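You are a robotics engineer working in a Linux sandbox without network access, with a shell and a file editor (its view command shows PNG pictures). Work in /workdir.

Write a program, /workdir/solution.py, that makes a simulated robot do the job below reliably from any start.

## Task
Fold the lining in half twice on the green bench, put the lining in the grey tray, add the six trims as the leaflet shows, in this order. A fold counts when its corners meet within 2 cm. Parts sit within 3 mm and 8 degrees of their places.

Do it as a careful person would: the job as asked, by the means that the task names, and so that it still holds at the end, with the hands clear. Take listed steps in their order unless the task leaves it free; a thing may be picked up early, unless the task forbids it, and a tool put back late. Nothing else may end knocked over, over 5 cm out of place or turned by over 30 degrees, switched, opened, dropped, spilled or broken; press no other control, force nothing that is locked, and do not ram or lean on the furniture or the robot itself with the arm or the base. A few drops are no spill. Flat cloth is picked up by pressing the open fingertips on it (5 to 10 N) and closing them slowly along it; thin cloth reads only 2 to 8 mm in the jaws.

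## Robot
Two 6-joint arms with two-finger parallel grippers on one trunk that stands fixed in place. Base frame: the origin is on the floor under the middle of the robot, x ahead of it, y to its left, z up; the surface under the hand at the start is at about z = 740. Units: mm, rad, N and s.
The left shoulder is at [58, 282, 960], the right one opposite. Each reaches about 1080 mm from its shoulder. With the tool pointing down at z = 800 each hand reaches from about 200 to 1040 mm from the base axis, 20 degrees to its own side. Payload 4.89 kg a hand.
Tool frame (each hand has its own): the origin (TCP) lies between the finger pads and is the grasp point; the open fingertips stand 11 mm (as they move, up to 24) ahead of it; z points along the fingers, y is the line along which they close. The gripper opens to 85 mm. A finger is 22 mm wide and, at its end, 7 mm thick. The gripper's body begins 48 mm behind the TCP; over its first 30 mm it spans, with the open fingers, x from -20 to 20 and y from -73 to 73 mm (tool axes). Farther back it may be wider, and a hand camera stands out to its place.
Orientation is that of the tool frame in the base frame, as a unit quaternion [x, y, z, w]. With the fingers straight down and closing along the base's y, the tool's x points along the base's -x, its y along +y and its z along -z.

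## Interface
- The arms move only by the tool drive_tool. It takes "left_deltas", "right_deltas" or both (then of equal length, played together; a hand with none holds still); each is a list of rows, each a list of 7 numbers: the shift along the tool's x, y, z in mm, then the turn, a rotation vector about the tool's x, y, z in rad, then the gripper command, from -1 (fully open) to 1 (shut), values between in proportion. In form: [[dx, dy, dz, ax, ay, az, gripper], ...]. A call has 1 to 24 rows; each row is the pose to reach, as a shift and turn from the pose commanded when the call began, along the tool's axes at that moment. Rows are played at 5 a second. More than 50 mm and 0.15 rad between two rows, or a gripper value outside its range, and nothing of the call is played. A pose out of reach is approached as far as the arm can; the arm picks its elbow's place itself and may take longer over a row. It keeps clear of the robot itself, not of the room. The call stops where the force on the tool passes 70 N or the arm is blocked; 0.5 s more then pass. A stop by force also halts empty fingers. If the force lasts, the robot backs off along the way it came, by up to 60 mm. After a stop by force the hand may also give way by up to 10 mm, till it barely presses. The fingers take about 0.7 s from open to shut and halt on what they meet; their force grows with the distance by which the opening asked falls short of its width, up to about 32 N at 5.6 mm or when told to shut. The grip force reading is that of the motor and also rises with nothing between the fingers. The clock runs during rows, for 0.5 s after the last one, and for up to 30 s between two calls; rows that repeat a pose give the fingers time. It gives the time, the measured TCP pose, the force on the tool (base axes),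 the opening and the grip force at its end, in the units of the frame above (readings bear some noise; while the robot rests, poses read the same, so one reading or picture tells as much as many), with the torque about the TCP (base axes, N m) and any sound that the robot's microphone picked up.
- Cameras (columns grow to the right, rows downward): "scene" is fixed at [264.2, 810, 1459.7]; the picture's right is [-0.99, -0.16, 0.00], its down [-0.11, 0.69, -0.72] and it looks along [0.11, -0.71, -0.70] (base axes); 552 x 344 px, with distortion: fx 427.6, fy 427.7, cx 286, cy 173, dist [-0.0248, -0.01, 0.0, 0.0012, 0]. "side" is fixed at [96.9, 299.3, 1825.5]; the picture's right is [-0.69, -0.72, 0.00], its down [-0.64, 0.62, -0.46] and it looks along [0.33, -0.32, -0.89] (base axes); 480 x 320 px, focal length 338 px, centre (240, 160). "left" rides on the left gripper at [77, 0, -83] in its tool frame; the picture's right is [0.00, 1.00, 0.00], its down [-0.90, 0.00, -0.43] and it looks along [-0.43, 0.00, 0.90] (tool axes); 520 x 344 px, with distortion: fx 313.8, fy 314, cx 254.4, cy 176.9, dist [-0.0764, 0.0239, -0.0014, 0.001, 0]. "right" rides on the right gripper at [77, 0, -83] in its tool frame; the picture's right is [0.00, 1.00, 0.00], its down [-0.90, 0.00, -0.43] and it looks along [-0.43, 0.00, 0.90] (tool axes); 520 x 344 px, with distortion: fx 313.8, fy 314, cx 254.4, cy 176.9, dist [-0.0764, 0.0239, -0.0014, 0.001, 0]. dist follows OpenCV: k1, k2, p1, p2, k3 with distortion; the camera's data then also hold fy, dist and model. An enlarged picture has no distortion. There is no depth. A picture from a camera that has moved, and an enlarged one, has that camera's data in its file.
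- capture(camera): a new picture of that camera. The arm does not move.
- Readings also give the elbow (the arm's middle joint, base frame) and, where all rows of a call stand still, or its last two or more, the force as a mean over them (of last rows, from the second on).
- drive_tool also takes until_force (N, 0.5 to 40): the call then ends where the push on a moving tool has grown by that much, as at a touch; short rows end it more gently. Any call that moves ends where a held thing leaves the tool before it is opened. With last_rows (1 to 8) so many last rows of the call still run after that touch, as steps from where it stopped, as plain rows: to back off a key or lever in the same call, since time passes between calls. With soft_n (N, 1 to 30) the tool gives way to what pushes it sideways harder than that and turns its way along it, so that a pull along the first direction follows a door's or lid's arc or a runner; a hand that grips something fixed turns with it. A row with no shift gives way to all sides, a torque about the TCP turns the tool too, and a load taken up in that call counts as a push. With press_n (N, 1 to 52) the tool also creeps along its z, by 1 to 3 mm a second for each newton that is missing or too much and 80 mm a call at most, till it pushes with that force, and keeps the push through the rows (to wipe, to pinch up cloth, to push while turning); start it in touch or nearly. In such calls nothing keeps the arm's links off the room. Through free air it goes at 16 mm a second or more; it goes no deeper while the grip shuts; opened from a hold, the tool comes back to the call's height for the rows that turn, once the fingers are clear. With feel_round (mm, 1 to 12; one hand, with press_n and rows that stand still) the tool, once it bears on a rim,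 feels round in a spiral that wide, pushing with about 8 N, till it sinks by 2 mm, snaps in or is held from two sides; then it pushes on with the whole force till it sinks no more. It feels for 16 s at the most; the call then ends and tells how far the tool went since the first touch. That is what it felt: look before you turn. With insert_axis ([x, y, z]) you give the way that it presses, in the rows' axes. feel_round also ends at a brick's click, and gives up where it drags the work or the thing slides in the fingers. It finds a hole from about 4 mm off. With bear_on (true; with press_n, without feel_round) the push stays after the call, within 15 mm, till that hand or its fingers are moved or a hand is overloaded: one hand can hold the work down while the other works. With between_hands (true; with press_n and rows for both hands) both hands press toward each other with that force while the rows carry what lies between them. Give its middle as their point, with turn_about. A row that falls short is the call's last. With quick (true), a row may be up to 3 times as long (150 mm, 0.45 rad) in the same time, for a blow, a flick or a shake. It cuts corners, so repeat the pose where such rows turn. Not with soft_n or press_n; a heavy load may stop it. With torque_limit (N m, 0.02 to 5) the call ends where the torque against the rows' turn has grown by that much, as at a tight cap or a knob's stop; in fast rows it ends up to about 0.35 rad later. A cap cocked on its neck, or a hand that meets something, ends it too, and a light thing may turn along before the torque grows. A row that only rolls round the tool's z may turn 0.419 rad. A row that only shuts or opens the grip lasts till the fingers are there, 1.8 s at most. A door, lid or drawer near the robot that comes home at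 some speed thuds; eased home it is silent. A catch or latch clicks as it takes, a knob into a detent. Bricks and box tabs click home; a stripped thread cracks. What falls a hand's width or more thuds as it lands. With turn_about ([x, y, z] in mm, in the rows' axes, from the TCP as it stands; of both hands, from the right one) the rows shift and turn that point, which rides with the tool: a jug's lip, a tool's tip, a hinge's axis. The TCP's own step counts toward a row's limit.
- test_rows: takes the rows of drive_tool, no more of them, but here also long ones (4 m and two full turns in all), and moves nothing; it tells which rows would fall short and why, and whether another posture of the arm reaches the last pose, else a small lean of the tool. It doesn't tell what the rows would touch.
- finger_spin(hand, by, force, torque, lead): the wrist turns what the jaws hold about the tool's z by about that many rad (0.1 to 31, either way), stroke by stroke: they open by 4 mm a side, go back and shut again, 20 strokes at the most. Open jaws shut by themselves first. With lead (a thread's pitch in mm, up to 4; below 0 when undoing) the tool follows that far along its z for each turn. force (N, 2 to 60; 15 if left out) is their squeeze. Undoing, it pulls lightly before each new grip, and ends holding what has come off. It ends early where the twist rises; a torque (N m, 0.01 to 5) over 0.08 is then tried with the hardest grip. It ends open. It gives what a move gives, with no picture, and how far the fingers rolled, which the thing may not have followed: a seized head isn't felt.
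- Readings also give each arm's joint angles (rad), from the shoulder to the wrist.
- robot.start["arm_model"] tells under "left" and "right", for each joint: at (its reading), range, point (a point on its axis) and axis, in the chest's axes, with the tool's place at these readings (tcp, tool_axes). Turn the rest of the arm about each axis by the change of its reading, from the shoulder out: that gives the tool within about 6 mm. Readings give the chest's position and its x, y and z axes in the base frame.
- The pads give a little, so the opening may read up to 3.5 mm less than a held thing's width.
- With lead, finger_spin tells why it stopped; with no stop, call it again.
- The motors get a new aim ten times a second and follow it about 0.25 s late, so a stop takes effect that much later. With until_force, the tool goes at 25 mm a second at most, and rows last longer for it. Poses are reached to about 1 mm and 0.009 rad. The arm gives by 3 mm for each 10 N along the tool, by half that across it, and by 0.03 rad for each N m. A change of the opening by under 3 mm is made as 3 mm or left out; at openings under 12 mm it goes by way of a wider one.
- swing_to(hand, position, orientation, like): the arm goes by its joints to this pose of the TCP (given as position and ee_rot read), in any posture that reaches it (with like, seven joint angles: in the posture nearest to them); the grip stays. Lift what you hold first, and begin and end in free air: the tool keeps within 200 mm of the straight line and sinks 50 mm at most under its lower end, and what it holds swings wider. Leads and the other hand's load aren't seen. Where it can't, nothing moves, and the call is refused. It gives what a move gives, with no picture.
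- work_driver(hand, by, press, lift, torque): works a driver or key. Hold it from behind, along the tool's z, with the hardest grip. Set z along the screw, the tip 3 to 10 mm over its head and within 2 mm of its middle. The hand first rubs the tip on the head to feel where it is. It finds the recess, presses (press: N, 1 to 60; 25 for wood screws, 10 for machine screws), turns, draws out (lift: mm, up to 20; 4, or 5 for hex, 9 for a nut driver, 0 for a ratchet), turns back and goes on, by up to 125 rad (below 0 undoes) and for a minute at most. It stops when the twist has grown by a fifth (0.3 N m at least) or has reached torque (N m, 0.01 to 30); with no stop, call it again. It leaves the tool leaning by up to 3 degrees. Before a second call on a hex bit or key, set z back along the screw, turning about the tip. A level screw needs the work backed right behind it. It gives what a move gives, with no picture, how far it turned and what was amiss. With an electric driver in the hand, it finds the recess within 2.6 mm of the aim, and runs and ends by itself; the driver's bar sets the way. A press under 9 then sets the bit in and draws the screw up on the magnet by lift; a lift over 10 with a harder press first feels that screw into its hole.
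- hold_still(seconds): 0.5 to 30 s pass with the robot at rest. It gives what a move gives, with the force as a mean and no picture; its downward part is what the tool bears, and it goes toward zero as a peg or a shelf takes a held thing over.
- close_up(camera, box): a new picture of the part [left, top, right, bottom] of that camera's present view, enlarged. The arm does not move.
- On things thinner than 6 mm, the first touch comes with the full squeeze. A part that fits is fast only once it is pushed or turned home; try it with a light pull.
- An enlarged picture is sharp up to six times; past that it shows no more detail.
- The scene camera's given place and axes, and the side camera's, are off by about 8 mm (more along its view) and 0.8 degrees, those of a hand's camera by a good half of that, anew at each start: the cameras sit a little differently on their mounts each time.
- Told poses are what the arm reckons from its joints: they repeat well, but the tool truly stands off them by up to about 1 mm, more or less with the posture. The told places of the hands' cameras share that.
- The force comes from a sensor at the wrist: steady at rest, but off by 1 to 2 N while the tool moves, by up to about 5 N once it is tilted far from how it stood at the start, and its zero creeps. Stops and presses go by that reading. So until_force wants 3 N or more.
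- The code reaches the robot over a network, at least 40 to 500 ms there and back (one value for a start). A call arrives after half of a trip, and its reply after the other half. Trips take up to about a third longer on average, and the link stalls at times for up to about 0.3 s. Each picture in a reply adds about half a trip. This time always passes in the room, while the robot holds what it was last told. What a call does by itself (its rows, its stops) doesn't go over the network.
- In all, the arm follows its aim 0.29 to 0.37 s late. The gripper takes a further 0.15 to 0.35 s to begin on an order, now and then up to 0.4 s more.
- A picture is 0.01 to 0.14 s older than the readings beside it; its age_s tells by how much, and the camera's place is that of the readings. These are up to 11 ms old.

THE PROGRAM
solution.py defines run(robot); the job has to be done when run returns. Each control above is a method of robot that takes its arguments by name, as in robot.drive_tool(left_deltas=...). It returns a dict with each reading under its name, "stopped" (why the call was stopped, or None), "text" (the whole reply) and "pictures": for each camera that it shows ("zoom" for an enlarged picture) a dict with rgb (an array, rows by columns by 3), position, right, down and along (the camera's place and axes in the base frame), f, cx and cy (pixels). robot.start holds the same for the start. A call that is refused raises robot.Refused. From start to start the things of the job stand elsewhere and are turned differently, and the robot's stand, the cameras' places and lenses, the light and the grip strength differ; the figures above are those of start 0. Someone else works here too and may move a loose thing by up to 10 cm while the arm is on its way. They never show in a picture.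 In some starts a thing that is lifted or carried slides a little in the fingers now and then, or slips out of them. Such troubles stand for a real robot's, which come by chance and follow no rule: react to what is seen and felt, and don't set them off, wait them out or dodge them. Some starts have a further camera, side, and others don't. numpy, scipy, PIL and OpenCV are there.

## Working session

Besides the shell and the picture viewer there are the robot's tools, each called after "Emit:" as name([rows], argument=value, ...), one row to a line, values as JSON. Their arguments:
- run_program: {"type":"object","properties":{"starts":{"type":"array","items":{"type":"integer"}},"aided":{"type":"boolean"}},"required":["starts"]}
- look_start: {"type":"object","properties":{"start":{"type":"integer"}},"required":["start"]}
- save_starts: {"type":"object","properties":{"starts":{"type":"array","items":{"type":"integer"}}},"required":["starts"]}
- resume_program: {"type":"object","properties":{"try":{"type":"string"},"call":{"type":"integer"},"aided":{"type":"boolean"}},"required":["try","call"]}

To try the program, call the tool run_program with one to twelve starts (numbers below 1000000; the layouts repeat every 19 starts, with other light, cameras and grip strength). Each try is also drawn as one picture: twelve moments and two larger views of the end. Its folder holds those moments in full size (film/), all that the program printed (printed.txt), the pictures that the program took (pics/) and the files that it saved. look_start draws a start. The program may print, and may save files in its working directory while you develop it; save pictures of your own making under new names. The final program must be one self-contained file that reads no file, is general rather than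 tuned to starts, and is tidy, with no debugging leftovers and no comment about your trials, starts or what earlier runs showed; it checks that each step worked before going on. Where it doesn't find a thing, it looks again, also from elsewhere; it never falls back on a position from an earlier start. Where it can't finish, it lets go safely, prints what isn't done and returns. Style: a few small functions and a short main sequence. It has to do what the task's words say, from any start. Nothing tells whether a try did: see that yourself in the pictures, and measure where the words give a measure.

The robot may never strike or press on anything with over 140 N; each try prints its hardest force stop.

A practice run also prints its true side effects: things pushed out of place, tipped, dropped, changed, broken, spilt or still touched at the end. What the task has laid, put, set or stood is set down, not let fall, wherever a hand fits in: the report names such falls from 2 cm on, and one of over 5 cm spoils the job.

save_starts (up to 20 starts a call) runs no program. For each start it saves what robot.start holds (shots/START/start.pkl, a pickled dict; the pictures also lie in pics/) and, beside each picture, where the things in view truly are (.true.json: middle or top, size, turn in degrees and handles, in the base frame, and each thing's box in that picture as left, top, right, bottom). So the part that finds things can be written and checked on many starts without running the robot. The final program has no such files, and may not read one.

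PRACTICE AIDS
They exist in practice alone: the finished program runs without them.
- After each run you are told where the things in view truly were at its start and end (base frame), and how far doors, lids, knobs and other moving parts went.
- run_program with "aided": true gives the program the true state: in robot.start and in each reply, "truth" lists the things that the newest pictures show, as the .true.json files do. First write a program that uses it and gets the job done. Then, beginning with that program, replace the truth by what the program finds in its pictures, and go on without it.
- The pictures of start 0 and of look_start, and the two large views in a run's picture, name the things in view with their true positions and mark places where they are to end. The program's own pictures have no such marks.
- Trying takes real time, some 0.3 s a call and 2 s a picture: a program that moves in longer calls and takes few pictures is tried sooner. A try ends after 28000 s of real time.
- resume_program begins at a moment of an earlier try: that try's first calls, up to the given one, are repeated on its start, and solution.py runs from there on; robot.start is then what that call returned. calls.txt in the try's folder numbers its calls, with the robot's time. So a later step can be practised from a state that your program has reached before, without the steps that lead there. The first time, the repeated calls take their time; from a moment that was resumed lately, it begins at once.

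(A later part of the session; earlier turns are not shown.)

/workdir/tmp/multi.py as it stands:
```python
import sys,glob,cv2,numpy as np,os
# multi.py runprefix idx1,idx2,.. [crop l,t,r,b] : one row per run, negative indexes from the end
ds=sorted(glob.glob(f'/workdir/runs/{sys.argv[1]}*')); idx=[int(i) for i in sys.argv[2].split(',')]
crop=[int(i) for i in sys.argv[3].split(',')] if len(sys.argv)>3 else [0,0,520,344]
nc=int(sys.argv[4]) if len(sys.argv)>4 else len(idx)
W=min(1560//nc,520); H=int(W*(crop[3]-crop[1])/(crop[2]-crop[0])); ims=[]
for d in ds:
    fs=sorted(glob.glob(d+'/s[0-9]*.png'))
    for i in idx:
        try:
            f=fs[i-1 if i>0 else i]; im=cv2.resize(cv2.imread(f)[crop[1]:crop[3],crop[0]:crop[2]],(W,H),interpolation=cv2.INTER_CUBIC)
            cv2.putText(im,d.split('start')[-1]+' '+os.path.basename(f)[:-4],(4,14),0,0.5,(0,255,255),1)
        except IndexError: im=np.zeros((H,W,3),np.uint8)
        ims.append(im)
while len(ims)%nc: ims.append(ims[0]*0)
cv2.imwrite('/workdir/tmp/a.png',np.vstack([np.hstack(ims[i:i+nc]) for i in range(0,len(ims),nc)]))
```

Emit:
run_program(starts=[0,19,38,57,76,95,114,133], aided=true)

```text
start 0: the program ran to its end; ended at 173 s after 72 calls; force stops 0; side effects: none; picture: runs/016_start0/film.png
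truly, at the start (base frame, mm): lining middle [407.0, -355.0, 753.0], its own corners [[380.0, -401.0, 741.0], [317.0, -346.0, 741.0], [361.0, -203.0, 741.0], [522.0, -417.0, 741.0]], 38% lying open; green bench top [620.0, 125.0, 740.0], turned 90.0 degrees; grey tray top [360.0, 170.0, 746.0], turned -90.0 degrees; small webbing roll middle [540.0, 433.0, 761.0], turned -9.0 degrees; small thread cone middle [466.0, 446.0, 788.0], turned -84.0 degrees; zip tape roll middle [418.0, 368.0, 764.0], turned -84.0 degrees; wound bobbin middle [406.0, 421.0, 755.0], turned 35.0 degrees; wound bobbin middle [357.0, 361.0, 755.0], turned -50.0 degrees; strap buckle middle [247.0, 392.0, 755.0], turned 75.0 degrees; tray leaflet middle [690.0, -10.0, 873.0], turned -90.0 degrees; grey tray middle [420.0, 170.0, 774.0], turned -90.0 degrees; trims board middle [400.0, 401.0, 747.0], turned -84.0 degrees; roll of pouch cloth middle [854.0, -400.0, 782.0], turned -180.0 degrees
truly, at the end (base frame, mm): lining middle [370.0, 157.0, 749.0], its own corners [[285.0, 92.0, 747.0], [285.0, 91.0, 747.0], [339.0, 61.0, 766.0], [353.0, 67.0, 769.0]], 29% lying open; green bench top [620.0, 125.0, 740.0], turned 90.0 degrees; grey tray top [362.0, 180.0, 746.0], turned -92.0 degrees; small webbing roll middle [540.0, 433.0, 761.0], turned -9.0 degrees; small thread cone middle [466.0, 446.0, 788.0], turned -84.0 degrees; zip tape roll middle [418.0, 368.0, 764.0], turned -84.0 degrees; wound bobbin middle [406.0, 421.0, 755.0], turned 35.0 degrees; wound bobbin middle [357.0, 361.0, 755.0], turned -50.0 degrees; strap buckle middle [247.0, 392.0, 755.0], turned 75.0 degrees; trims board middle [400.0, 401.0, 747.0], turned -84.0 degrees; grey tray middle [422.0, 179.0, 774.0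], turned -92.0 degrees; tray leaflet middle [690.0, -10.0, 873.0], turned -90.0 degrees

start 19: the program ran to its end; ended at 181 s after 72 calls; force stops 0; side effects: none; picture: runs/016_start19/film.png
truly, at the start (base frame, mm): lining middle [407.0, -355.0, 753.0], its own corners [[380.0, -401.0, 741.0], [317.0, -346.0, 741.0], [362.0, -203.0, 741.0], [522.0, -416.0, 741.0]], 38% lying open; green bench top [620.0, 125.0, 740.0], turned 90.0 degrees; grey tray top [360.0, 170.0, 746.0], turned -90.0 degrees; small webbing roll middle [540.0, 433.0, 761.0], turned -9.0 degrees; small thread cone middle [465.0, 446.0, 788.0], turned -84.0 degrees; zip tape roll middle [418.0, 368.0, 764.0], turned -84.0 degrees; wound bobbin middle [406.0, 421.0, 755.0], turned 35.0 degrees; wound bobbin middle [357.0, 361.0, 755.0], turned -50.0 degrees; strap buckle middle [247.0, 392.0, 755.0], turned 75.0 degrees; tray leaflet middle [690.0, -10.0, 873.0], turned -90.0 degrees; trims board middle [399.0, 401.0, 747.0], turned -84.0 degrees; grey tray middle [420.0, 170.0, 774.0], turned -90.0 degrees; roll of pouch cloth middle [854.0, -400.0, 782.0], turned -180.0 degrees
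truly, at the end (base frame, mm): lining middle [365.0, 160.0, 749.0], its own corners [[285.0, 99.0, 747.0], [287.0, 93.0, 747.0], [297.0, 77.0, 747.0], [301.0, 75.0, 750.0]], 27% lying open; green bench top [620.0, 125.0, 740.0], turned 90.0 degrees; grey tray top [360.0, 170.0, 746.0], turned -90.0 degrees; small webbing roll middle [540.0, 433.0, 761.0], turned -9.0 degrees; small thread cone middle [465.0, 446.0, 788.0], turned -84.0 degrees; zip tape roll middle [418.0, 368.0, 764.0], turned -84.0 degrees; wound bobbin middle [406.0, 421.0, 755.0], turned 35.0 degrees; wound bobbin middle [357.0, 361.0, 755.0], turned -50.0 degrees; strap buckle middle [247.0, 392.0, 755.0], turned 75.0 degrees; trims board middle [399.0, 401.0, 747.0], turned -84.0 degrees; grey tray middle [420.0, 170.0, 774.0], turned -90.0 degrees; tray leaflet middle [690.0, -10.0, 873.0], turned -90.0 degrees

start 38: the program ran to its end; ended at 170 s after 72 calls; force stops 0; side effects: none; picture: runs/016_start38/film.png
truly, at the start (base frame, mm): lining middle [407.0, -355.0, 753.0], its own corners [[380.0, -401.0, 741.0], [317.0, -346.0, 741.0], [361.0, -203.0, 741.0], [522.0, -417.0, 741.0]], 38% lying open; green bench top [620.0, 125.0, 740.0], turned 90.0 degrees; grey tray top [360.0, 170.0, 746.0], turned -90.0 degrees; small webbing roll middle [540.0, 433.0, 761.0], turned -9.0 degrees; small thread cone middle [466.0, 446.0, 788.0], turned -84.0 degrees; zip tape roll middle [418.0, 368.0, 764.0], turned -84.0 degrees; wound bobbin middle [406.0, 421.0, 755.0], turned 35.0 degrees; wound bobbin middle [357.0, 361.0, 755.0], turned -50.0 degrees; strap buckle middle [247.0, 392.0, 755.0], turned 75.0 degrees; grey tray middle [420.0, 170.0, 774.0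], turned -90.0 degrees; tray leaflet middle [690.0, -10.0, 873.0], turned -90.0 degrees; trims board middle [400.0, 401.0, 747.0], turned -84.0 degrees
truly, at the end (base frame, mm): lining middle [369.0, 151.0, 755.0], its own corners [[244.0, 120.0, 773.0], [290.0, 79.0, 749.0], [391.0, 35.0, 770.0], [495.0, 71.0, 787.0]], 34% lying open; green bench top [620.0, 125.0, 740.0], turned 90.0 degrees; grey tray top [361.0, 177.0, 746.0], turned -91.0 degrees; small webbing roll middle [540.0, 433.0, 761.0], turned -9.0 degrees; small thread cone middle [466.0, 446.0, 788.0], turned -84.0 degrees; zip tape roll middle [418.0, 368.0, 764.0], turned -84.0 degrees; wound bobbin middle [406.0, 421.0, 755.0], turned 35.0 degrees; wound bobbin middle [357.0, 361.0, 755.0], turned -50.0 degrees; strap buckle middle [247.0, 392.0, 755.0], turned 75.0 degrees; trims board middle [400.0, 401.0, 747.0], turned -84.0 degrees; grey tray middle [421.0, 176.0, 774.0], turned -91.0 degrees; tray leaflet middle [690.0, -10.0, 873.0], turned -90.0 degrees

start 57: the program ran to its end; ended at 178 s after 72 calls; force stops 0; side effects: none; picture: runs/016_start57/film.png
truly, at the start (base frame, mm): lining middle [407.0, -355.0, 753.0], its own corners [[380.0, -401.0, 741.0], [317.0, -346.0, 741.0], [361.0, -203.0, 741.0], [522.0, -417.0, 741.0]], 38% lying open; green bench top [620.0, 125.0, 740.0], turned 90.0 degrees; grey tray top [360.0, 170.0, 746.0], turned -90.0 degrees; small webbing roll middle [540.0, 433.0, 761.0], turned -9.0 degrees; small thread cone middle [466.0, 446.0, 788.0], turned -84.0 degrees; zip tape roll middle [418.0, 368.0, 764.0], turned -84.0 degrees; wound bobbin middle [406.0, 421.0, 755.0], turned 35.0 degrees; wound bobbin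 middle [357.0, 361.0, 755.0], turned -50.0 degrees; strap buckle middle [247.0, 392.0, 755.0], turned 75.0 degrees; grey tray middle [420.0, 170.0, 774.0], turned -90.0 degrees; tray leaflet middle [690.0, -10.0, 873.0], turned -90.0 degrees; trims board middle [400.0, 401.0, 747.0], turned -84.0 degrees; roll of pouch cloth middle [854.0, -400.0, 782.0], turned -180.0 degrees
truly, at the end (base frame, mm): lining middle [361.0, 195.0, 750.0], its own corners [[298.0, 114.0, 749.0], [292.0, 119.0, 747.0], [296.0, 119.0, 748.0], [297.0, 115.0, 748.0]], 24% lying open; green bench top [620.0, 125.0, 740.0], turned 90.0 degrees; grey tray top [360.0, 170.0, 746.0], turned -90.0 degrees; small webbing roll middle [540.0, 433.0, 761.0], turned -9.0 degrees; small thread cone middle [466.0, 446.0, 788.0], turned -84.0 degrees; zip tape roll middle [418.0, 368.0, 764.0], turned -84.0 degrees; wound bobbin middle [406.0, 421.0, 755.0], turned 35.0 degrees; wound bobbin middle [357.0, 361.0, 755.0], turned -50.0 degrees; strap buckle middle [247.0, 392.0, 755.0], turned 75.0 degrees; trims board middle [400.0, 401.0, 747.0], turned -84.0 degrees; grey tray middle [420.0, 170.0, 774.0], turned -90.0 degrees; tray leaflet middle [690.0, -10.0, 873.0], turned -90.0 degrees

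start 76: the program ran to its end; ended at 184 s after 72 calls; force stops 0; side effects: none; picture: runs/016_start76/film.png
truly, at the start (base frame, mm): lining middle [407.0, -355.0, 753.0], its own corners [[380.0, -401.0, 741.0], [317.0, -346.0, 741.0], [361.0, -203.0, 741.0], [522.0, -417.0, 741.0]], 38% lying open; green bench top [620.0, 125.0, 740.0], turned 90.0 degrees; grey tray top [360.0, 170.0, 746.0], turned -90.0 degrees; small webbing roll middle [540.0, 433.0, 761.0], turned -9.0 degrees; small thread cone middle [466.0, 446.0, 788.0], turned -84.0 degrees; zip tape roll middle [418.0, 368.0, 764.0], turned -84.0 degrees; wound bobbin middle [406.0, 421.0, 755.0], turned 35.0 degrees; wound bobbin middle [357.0, 361.0, 755.0], turned -50.0 degrees; strap buckle middle [247.0, 392.0, 755.0], turned 75.0 degrees; tray leaflet middle [690.0, -10.0, 873.0], turned -90.0 degrees; grey tray middle [420.0, 170.0, 774.0], turned -90.0 degrees; trims board middle [400.0, 401.0, 747.0], turned -84.0 degrees; roll of pouch cloth middle [854.0, -400.0, 782.0], turned -180.0 degrees
truly, at the end (base frame, mm): lining middle [376.0, 143.0, 754.0], its own corners [[261.0, 134.0, 747.0], [271.0, 105.0, 747.0], [336.0, 63.0, 769.0], [373.0, 52.0, 782.0]], 29% lying open; green bench top [620.0, 125.0, 740.0], turned 90.0 degrees; grey tray top [360.0, 170.0, 746.0], turned -90.0 degrees; small webbing roll middle [540.0, 433.0, 761.0], turned -9.0 degrees; small thread cone middle [466.0, 446.0, 788.0], turned -84.0 degrees; zip tape roll middle [418.0, 368.0, 764.0], turned -84.0 degrees; wound bobbin middle [406.0, 421.0, 755.0], turned 35.0 degrees; wound bobbin middle [357.0, 361.0, 755.0], turned -50.0 degrees; strap buckle middle [247.0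, 392.0, 755.0], turned 75.0 degrees; trims board middle [400.0, 401.0, 747.0], turned -84.0 degrees; grey tray middle [420.0, 170.0, 774.0], turned -90.0 degrees; tray leaflet middle [690.0, -10.0, 873.0], turned -90.0 degrees

start 95: the program ran to its end; ended at 200 s after 72 calls; force stops 0; side effects: none; picture: runs/016_start95/film.png
truly, at the start (base frame, mm): lining middle [407.0, -355.0, 753.0], its own corners [[380.0, -401.0, 741.0], [317.0, -346.0, 741.0], [361.0, -203.0, 741.0], [522.0, -417.0, 741.0]], 38% lying open; green bench top [620.0, 125.0, 740.0], turned 90.0 degrees; grey tray top [360.0, 170.0, 746.0], turned -90.0 degrees; small webbing roll middle [540.0, 433.0, 761.0], turned -9.0 degrees; small thread cone middle [466.0, 446.0, 788.0], turned -84.0 degrees; zip tape roll middle [418.0, 368.0, 764.0], turned -84.0 degrees; wound bobbin middle [406.0, 421.0, 755.0], turned 35.0 degrees; wound bobbin middle [357.0, 361.0, 755.0], turned -50.0 degrees; strap buckle middle [247.0, 392.0, 755.0], turned 75.0 degrees; tray leaflet middle [690.0, -10.0, 873.0], turned -90.0 degrees; grey tray middle [420.0, 170.0, 774.0], turned -90.0 degrees; trims board middle [400.0, 401.0, 747.0], turned -84.0 degrees
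truly, at the end (base frame, mm): lining middle [369.0, 150.0, 750.0], its own corners [[261.0, 135.0, 759.0], [278.0, 104.0, 747.0], [337.0, 51.0, 764.0], [337.0, 51.0, 768.0]], 32% lying open; green bench top [620.0, 125.0, 740.0], turned 90.0 degrees; grey tray top [360.0, 170.0, 746.0], turned -90.0 degrees; small webbing roll middle [540.0, 433.0, 761.0], turned -9.0 degrees; small thread cone middle [466.0, 446.0, 788.0], turned -84.0 degrees; zip tape roll middle [418.0, 368.0, 764.0], turned -84.0 degrees; wound bobbin middle [406.0, 421.0, 755.0], turned 35.0 degrees; wound bobbin middle [357.0, 361.0, 755.0], turned -50.0 degrees; strap buckle middle [247.0, 392.0, 755.0], turned 75.0 degrees; trims board middle [400.0, 401.0, 747.0], turned -84.0 degrees; grey tray middle [420.0, 170.0, 774.0], turned -90.0 degrees; tray leaflet middle [690.0, -10.0, 873.0], turned -90.0 degrees

start 114: the program ran to its end; ended at 199 s after 72 calls; force stops 0; side effects: none; picture: runs/016_start114/film.png
truly, at the start (base frame, mm): lining middle [407.0, -355.0, 753.0], its own corners [[380.0, -401.0, 741.0], [317.0, -346.0, 741.0], [361.0, -203.0, 741.0], [522.0, -417.0, 741.0]], 38% lying open; green bench top [620.0, 125.0, 740.0], turned 90.0 degrees; grey tray top [360.0, 170.0, 746.0], turned -90.0 degrees; small webbing roll middle [540.0, 433.0, 761.0], turned -9.0 degrees; small thread cone middle [466.0, 446.0, 788.0], turned -84.0 degrees; zip tape roll middle [418.0, 368.0, 764.0], turned -84.0 degrees; wound bobbin middle [406.0, 421.0, 755.0], turned 35.0 degrees; wound bobbin middle [357.0, 361.0, 755.0], turned -50.0 degrees; strap buckle middle [247.0, 392.0, 755.0], turned 75.0 degrees; tray leaflet middle [690.0, -10.0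, 873.0], turned -90.0 degrees; grey tray middle [420.0, 170.0, 774.0], turned -90.0 degrees; trims board middle [400.0, 401.0, 747.0], turned -84.0 degrees; roll of pouch cloth middle [854.0, -400.0, 782.0], turned -180.0 degrees
truly, at the end (base frame, mm): lining middle [368.0, 177.0, 750.0], its own corners [[293.0, 107.0, 747.0], [299.0, 96.0, 747.0], [333.0, 76.0, 747.0], [302.0, 102.0, 748.0]], 28% lying open; green bench top [620.0, 125.0, 740.0], turned 90.0 degrees; grey tray top [364.0, 184.0, 746.0], turned -92.0 degrees; small webbing roll middle [540.0, 433.0, 761.0], turned -9.0 degrees; small thread cone middle [466.0, 446.0, 788.0], turned -84.0 degrees; zip tape roll middle [418.0, 368.0, 764.0], turned -84.0 degrees; wound bobbin middle [406.0, 421.0, 755.0], turned 35.0 degrees; wound bobbin middle [357.0, 361.0, 755.0], turned -50.0 degrees; strap buckle middle [247.0, 392.0, 755.0], turned 75.0 degrees; trims board middle [400.0, 401.0, 747.0], turned -84.0 degrees; grey tray middle [424.0, 182.0, 774.0], turned -92.0 degrees; tray leaflet middle [690.0, -10.0, 873.0], turned -90.0 degrees

start 133: the program ran to its end; ended at 190 s after 72 calls; force stops 0; side effects: none; picture: runs/016_start133/film.png
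truly, at the start (base frame, mm): lining middle [407.0, -355.0, 753.0], its own corners [[380.0, -401.0, 741.0], [317.0, -346.0, 741.0], [361.0, -203.0, 741.0], [522.0, -417.0, 741.0]], 38% lying open; green bench top [620.0, 125.0, 740.0], turned 90.0 degrees; grey tray top [360.0, 170.0, 746.0], turned -90.0 degrees; small webbing roll middle [540.0, 433.0, 761.0], turned -9.0 degrees; small thread cone middle [466.0, 446.0, 788.0], turned -84.0 degrees; zip tape roll middle [418.0, 368.0, 764.0], turned -84.0 degrees; wound bobbin middle [406.0, 421.0, 755.0], turned 35.0 degrees; wound bobbin middle [357.0, 361.0, 755.0], turned -50.0 degrees; strap buckle middle [247.0, 392.0, 755.0], turned 75.0 degrees; tray leaflet middle [690.0, -10.0, 873.0], turned -90.0 degrees; grey tray middle [420.0, 170.0, 774.0], turned -90.0 degrees; trims board middle [400.0, 401.0, 747.0], turned -84.0 degrees
truly, at the end (base frame, mm): lining middle [366.0, 158.0, 752.0], its own corners [[263.0, 101.0, 747.0], [289.0, 109.0, 747.0], [313.0, 76.0, 747.0], [342.0, 67.0, 782.0]], 30% lying open; green bench top [620.0, 125.0, 740.0], turned 90.0 degrees; grey tray top [361.0, 185.0, 746.0], turned -90.0 degrees; small webbing roll middle [540.0, 433.0, 761.0], turned -9.0 degrees; small thread cone middle [466.0, 446.0, 788.0], turned -84.0 degrees; zip tape roll middle [418.0, 368.0, 764.0], turned -84.0 degrees; wound bobbin middle [406.0, 421.0, 755.0], turned 35.0 degrees; wound bobbin middle [357.0, 361.0, 755.0], turned -50.0 degrees; strap buckle middle [247.0, 392.0, 755.0], turned 75.0 degrees; trims board middle [400.0, 401.0, 747.0], turned -84.0 degrees; grey tray middle [421.0, 186.0, 774.0], turned -90.0 degrees; tray leaflet middle [690.0, -10.0, 873.0], turned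 -90.0 degrees
```

```bash
cd /workdir; tmp/lg 016 'FOLD|ERR|TRAY|HANG|DOWN' 130 | sed 's/sides.*//'; python3 tmp/multi.py 016 4,6,-1 110,10,390,300 6
```

```text
== 016_start0
VARIANT 1 {'mid': 42, 'edge': 4, 'trail': 35, 'sp': 25, 'first': 0.5}
FOLD1 [[357, -325, 741], [356, -14, 742], [365, -5, 741], [362, -320, 741]] 
ERR all [311, 320, 12, 7, 306, 315]
HANG [[328, -282, 756], [332, -262, 758], [364, -240, 742], [392, -258, 741]] 
DOWN [[327, -153, 741], [326, -142, 741], [377, -181, 741], [394, -178, 752]] 
FOLD2 [[327, -152, 741], [326, -142, 741], [377, -181, 741], [394, -178, 752]] 
ERR all [10, 57, 64, 72, 77, 20]
DOWN [[285, 92, 747], [285, 91, 747], [339, 61, 766], [354, 67, 769]] 
TRAY [[285, 92, 747], [285, 91, 747], [339, 61, 766], [353, 67, 769]] 
ERR all [1, 65, 64, 75, 75, 15]
== 016_start114
VARIANT 5 {'mid': 62, 'edge': 4, 'trail': 35, 'sp': 44, 'first': 0.5}
FOLD1 [[358, -320, 741], [361, -10, 744], [369, -2, 742], [360, -317, 741]] 
ERR all [310, 318, 11, 3, 307, 315]
HANG [[335, -273, 760], [328, -251, 761], [356, -232, 743], [340, -273, 756]] 
DOWN [[336, -134, 741], [330, -122, 741], [361, -155, 741], [337, -137, 741]] 
FOLD2 [[335, -134, 741], [330, -122, 741], [361, -155, 741], [337, -137, 741]] 
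ERR all [13, 33, 45, 3, 16, 30]
DOWN [[293, 107, 747], [299, 96, 747], [333, 76, 747], [302, 102, 748]] 
TRAY [[293, 107, 747], [299, 96, 747], [333, 76, 747], [302, 102, 748]] 
ERR all [12, 50, 39, 10, 6, 40]
== 016_start133
VARIANT 7 {'mid': 48, 'edge': 4, 'trail': 35, 'sp': 30, 'first': 0.2}
FOLD1 [[360, -320, 741], [354, -14, 742], [360, -8, 741], [389, -317, 749]] 
ERR all [306, 312, 8, 30, 305, 310]
HANG [[320, -280, 755], [359, -250, 751], [379, -240, 743], [396, -261, 741]] 
DOWN [[307, -150, 741], [345, -148, 743], [372, -168, 741], [406, -200, 747]] 
FOLD2 [[308, -149, 741], [345, -147, 743], [371, -167, 741], [406, -199, 747]] 
ERR all [37, 65, 32, 110, 80, 47]
DOWN [[264, 108, 747], [290, 110, 747], [313, 78, 747], [343, 67, 782]] 
TRAY [[263, 101, 747], [289, 109, 747], [313, 76, 747], [342, 67, 782]] 
ERR all [27, 55, 40, 92, 76, 46]
== 016_start19
VARIANT 4 {'mid': 62, 'edge': 4, 'trail': 0, 'sp': 25, 'first': 0.2}
FOLD1 [[356, -328, 741], [353, -19, 742], [362, -10, 741], [362, -325, 741]] 
ERR all [309, 318, 12, 6, 306, 315]
HANG [[325, -288, 761], [321, -254, 764], [332, -260, 748], [337, -290, 752]] 
DOWN [[319, -142, 743], [316, -128, 741], [325, -146, 741], [327, -148, 742]] 
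FOLD2 [[319, -143, 743], [316, -128, 741], [325, -146, 741], [327, -149, 743]] 
ERR all [15, 7, 20, 10, 23, 4]
DOWN [[285, 99, 747], [287, 93, 747], [297, 77, 747], [301, 75, 750]] 
TRAY [[285, 99, 747], [287, 93, 747], [297, 77, 747], [301, 75, 750]] 
ERR all [6, 25, 18, 29, 23, 5]
== 016_start38
VARIANT 3 {'mid': 42, 'edge': 12, 'trail': 35, 'sp': 36, 'first': 0.2}
FOLD1 [[358, -325, 742], [355, -14, 744], [362, -8, 743], [361, -321, 741]] 
ERR all [311, 317, 9, 5, 307, 313]
HANG [[313, -272, 759], [338, -263, 753], [432, -171, 749], [431, -327, 750]] 
DOWN [[302, -146, 741], [334, -155, 741], [408, -141, 741], [556, -209, 745]] 
FOLD2 [[301, -147, 741], [333, -156, 741], [407, -141, 741], [557, -207, 746]] 
ERR all [33, 106, 75, 262, 229, 163]
DOWN [[245, 120, 774], [290, 80, 749], [391, 35, 770], [496, 71, 787]] 
TRAY [[244, 120, 773], [290, 79, 749], [391, 35, 770], [495, 71, 787]] 
ERR all [66, 169, 112, 256, 208, 111]
== 016_start57
VARIANT 2 {'mid': 42, 'edge': 12, 'trail': 0, 'sp': 44, 'first': 0.5}
FOLD1 [[357, -322, 741], [357, -11, 742], [366, -5, 741], [362, -318, 741]] 
ERR all [311, 317, 10, 6, 307, 313]
HANG [[340, -291, 762], [324, -249, 766], [334, -268, 754], [333, -287, 753]] 
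DOWN [[324, -154, 742], [320, -130, 741], [330, -148, 741], [327, -153, 741]] 
FOLD2 [[324, -154, 742], [320, -130, 741], [329, -148, 741], [327, -153, 741]] 
ERR all [24, 7, 20, 3, 24, 5]
DOWN [[298, 116, 749], [292, 120, 747], [296, 120, 748], [297, 116, 748]] 
TRAY [[298, 114, 749], [292, 119, 747], [296, 119, 748], [297, 115, 748]] 
ERR all [8, 5, 4, 1, 6, 4]
== 016_start76
VARIANT 6 {'mid': 42, 'edge': -2, 'trail': 0, 'sp': 36, 'first': 0.2}
FOLD1 [[358, -324, 741], [356, -15, 742], [366, -7, 741], [364, -321, 741]] 
ERR all [309, 317, 12, 6, 306, 314]
HANG [[332, -280, 757], [335, -262, 757], [385, -230, 745], [415, -286, 745]] 
DOWN [[328, -152, 741], [327, -140, 741], [389, -175, 757], [426, -206, 745]] 
FOLD2 [[324, -151, 741], [326, -139, 741], [388, -179, 757], [422, -211, 745]] 
ERR all [12, 71, 75, 114, 120, 48]
DOWN [[261, 136, 747], [271, 106, 747], [336, 63, 769], [374, 52, 782]] 
TRAY [[261, 134, 747], [271, 105, 747], [336, 63, 769], [373, 52, 782]] 
ERR all [30, 105, 80, 143, 120, 40]
== 016_start95
VARIANT 0 {'mid': 42, 'edge': 4, 'trail': 0, 'sp': 36, 'first': 0.5}
FOLD1 [[358, -327, 741], [357, -16, 742], [365, -8, 741], [363, -322, 741]] 
ERR all [311, 319, 11, 7, 306, 314]
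HANG [[331, -282, 755], [332, -262, 758], [384, -222, 743], [390, -261, 741]] 
DOWN [[329, -158, 741], [323, -139, 741], [388, -189, 741], [390, -193, 748]] 
FOLD2 [[325, -154, 741], [322, -137, 741], [382, -190, 741], [383, -195, 748]] 
ERR all [17, 67, 80, 71, 84, 8]
DOWN [[261, 136, 758], [278, 104, 747], [337, 51, 764], [338, 51, 768]] 
TRAY [[261, 135, 759], [278, 104, 747], [337, 51, 764], [337, 51, 768]] 
ERR all [37, 113, 81, 113, 82, 4]
```

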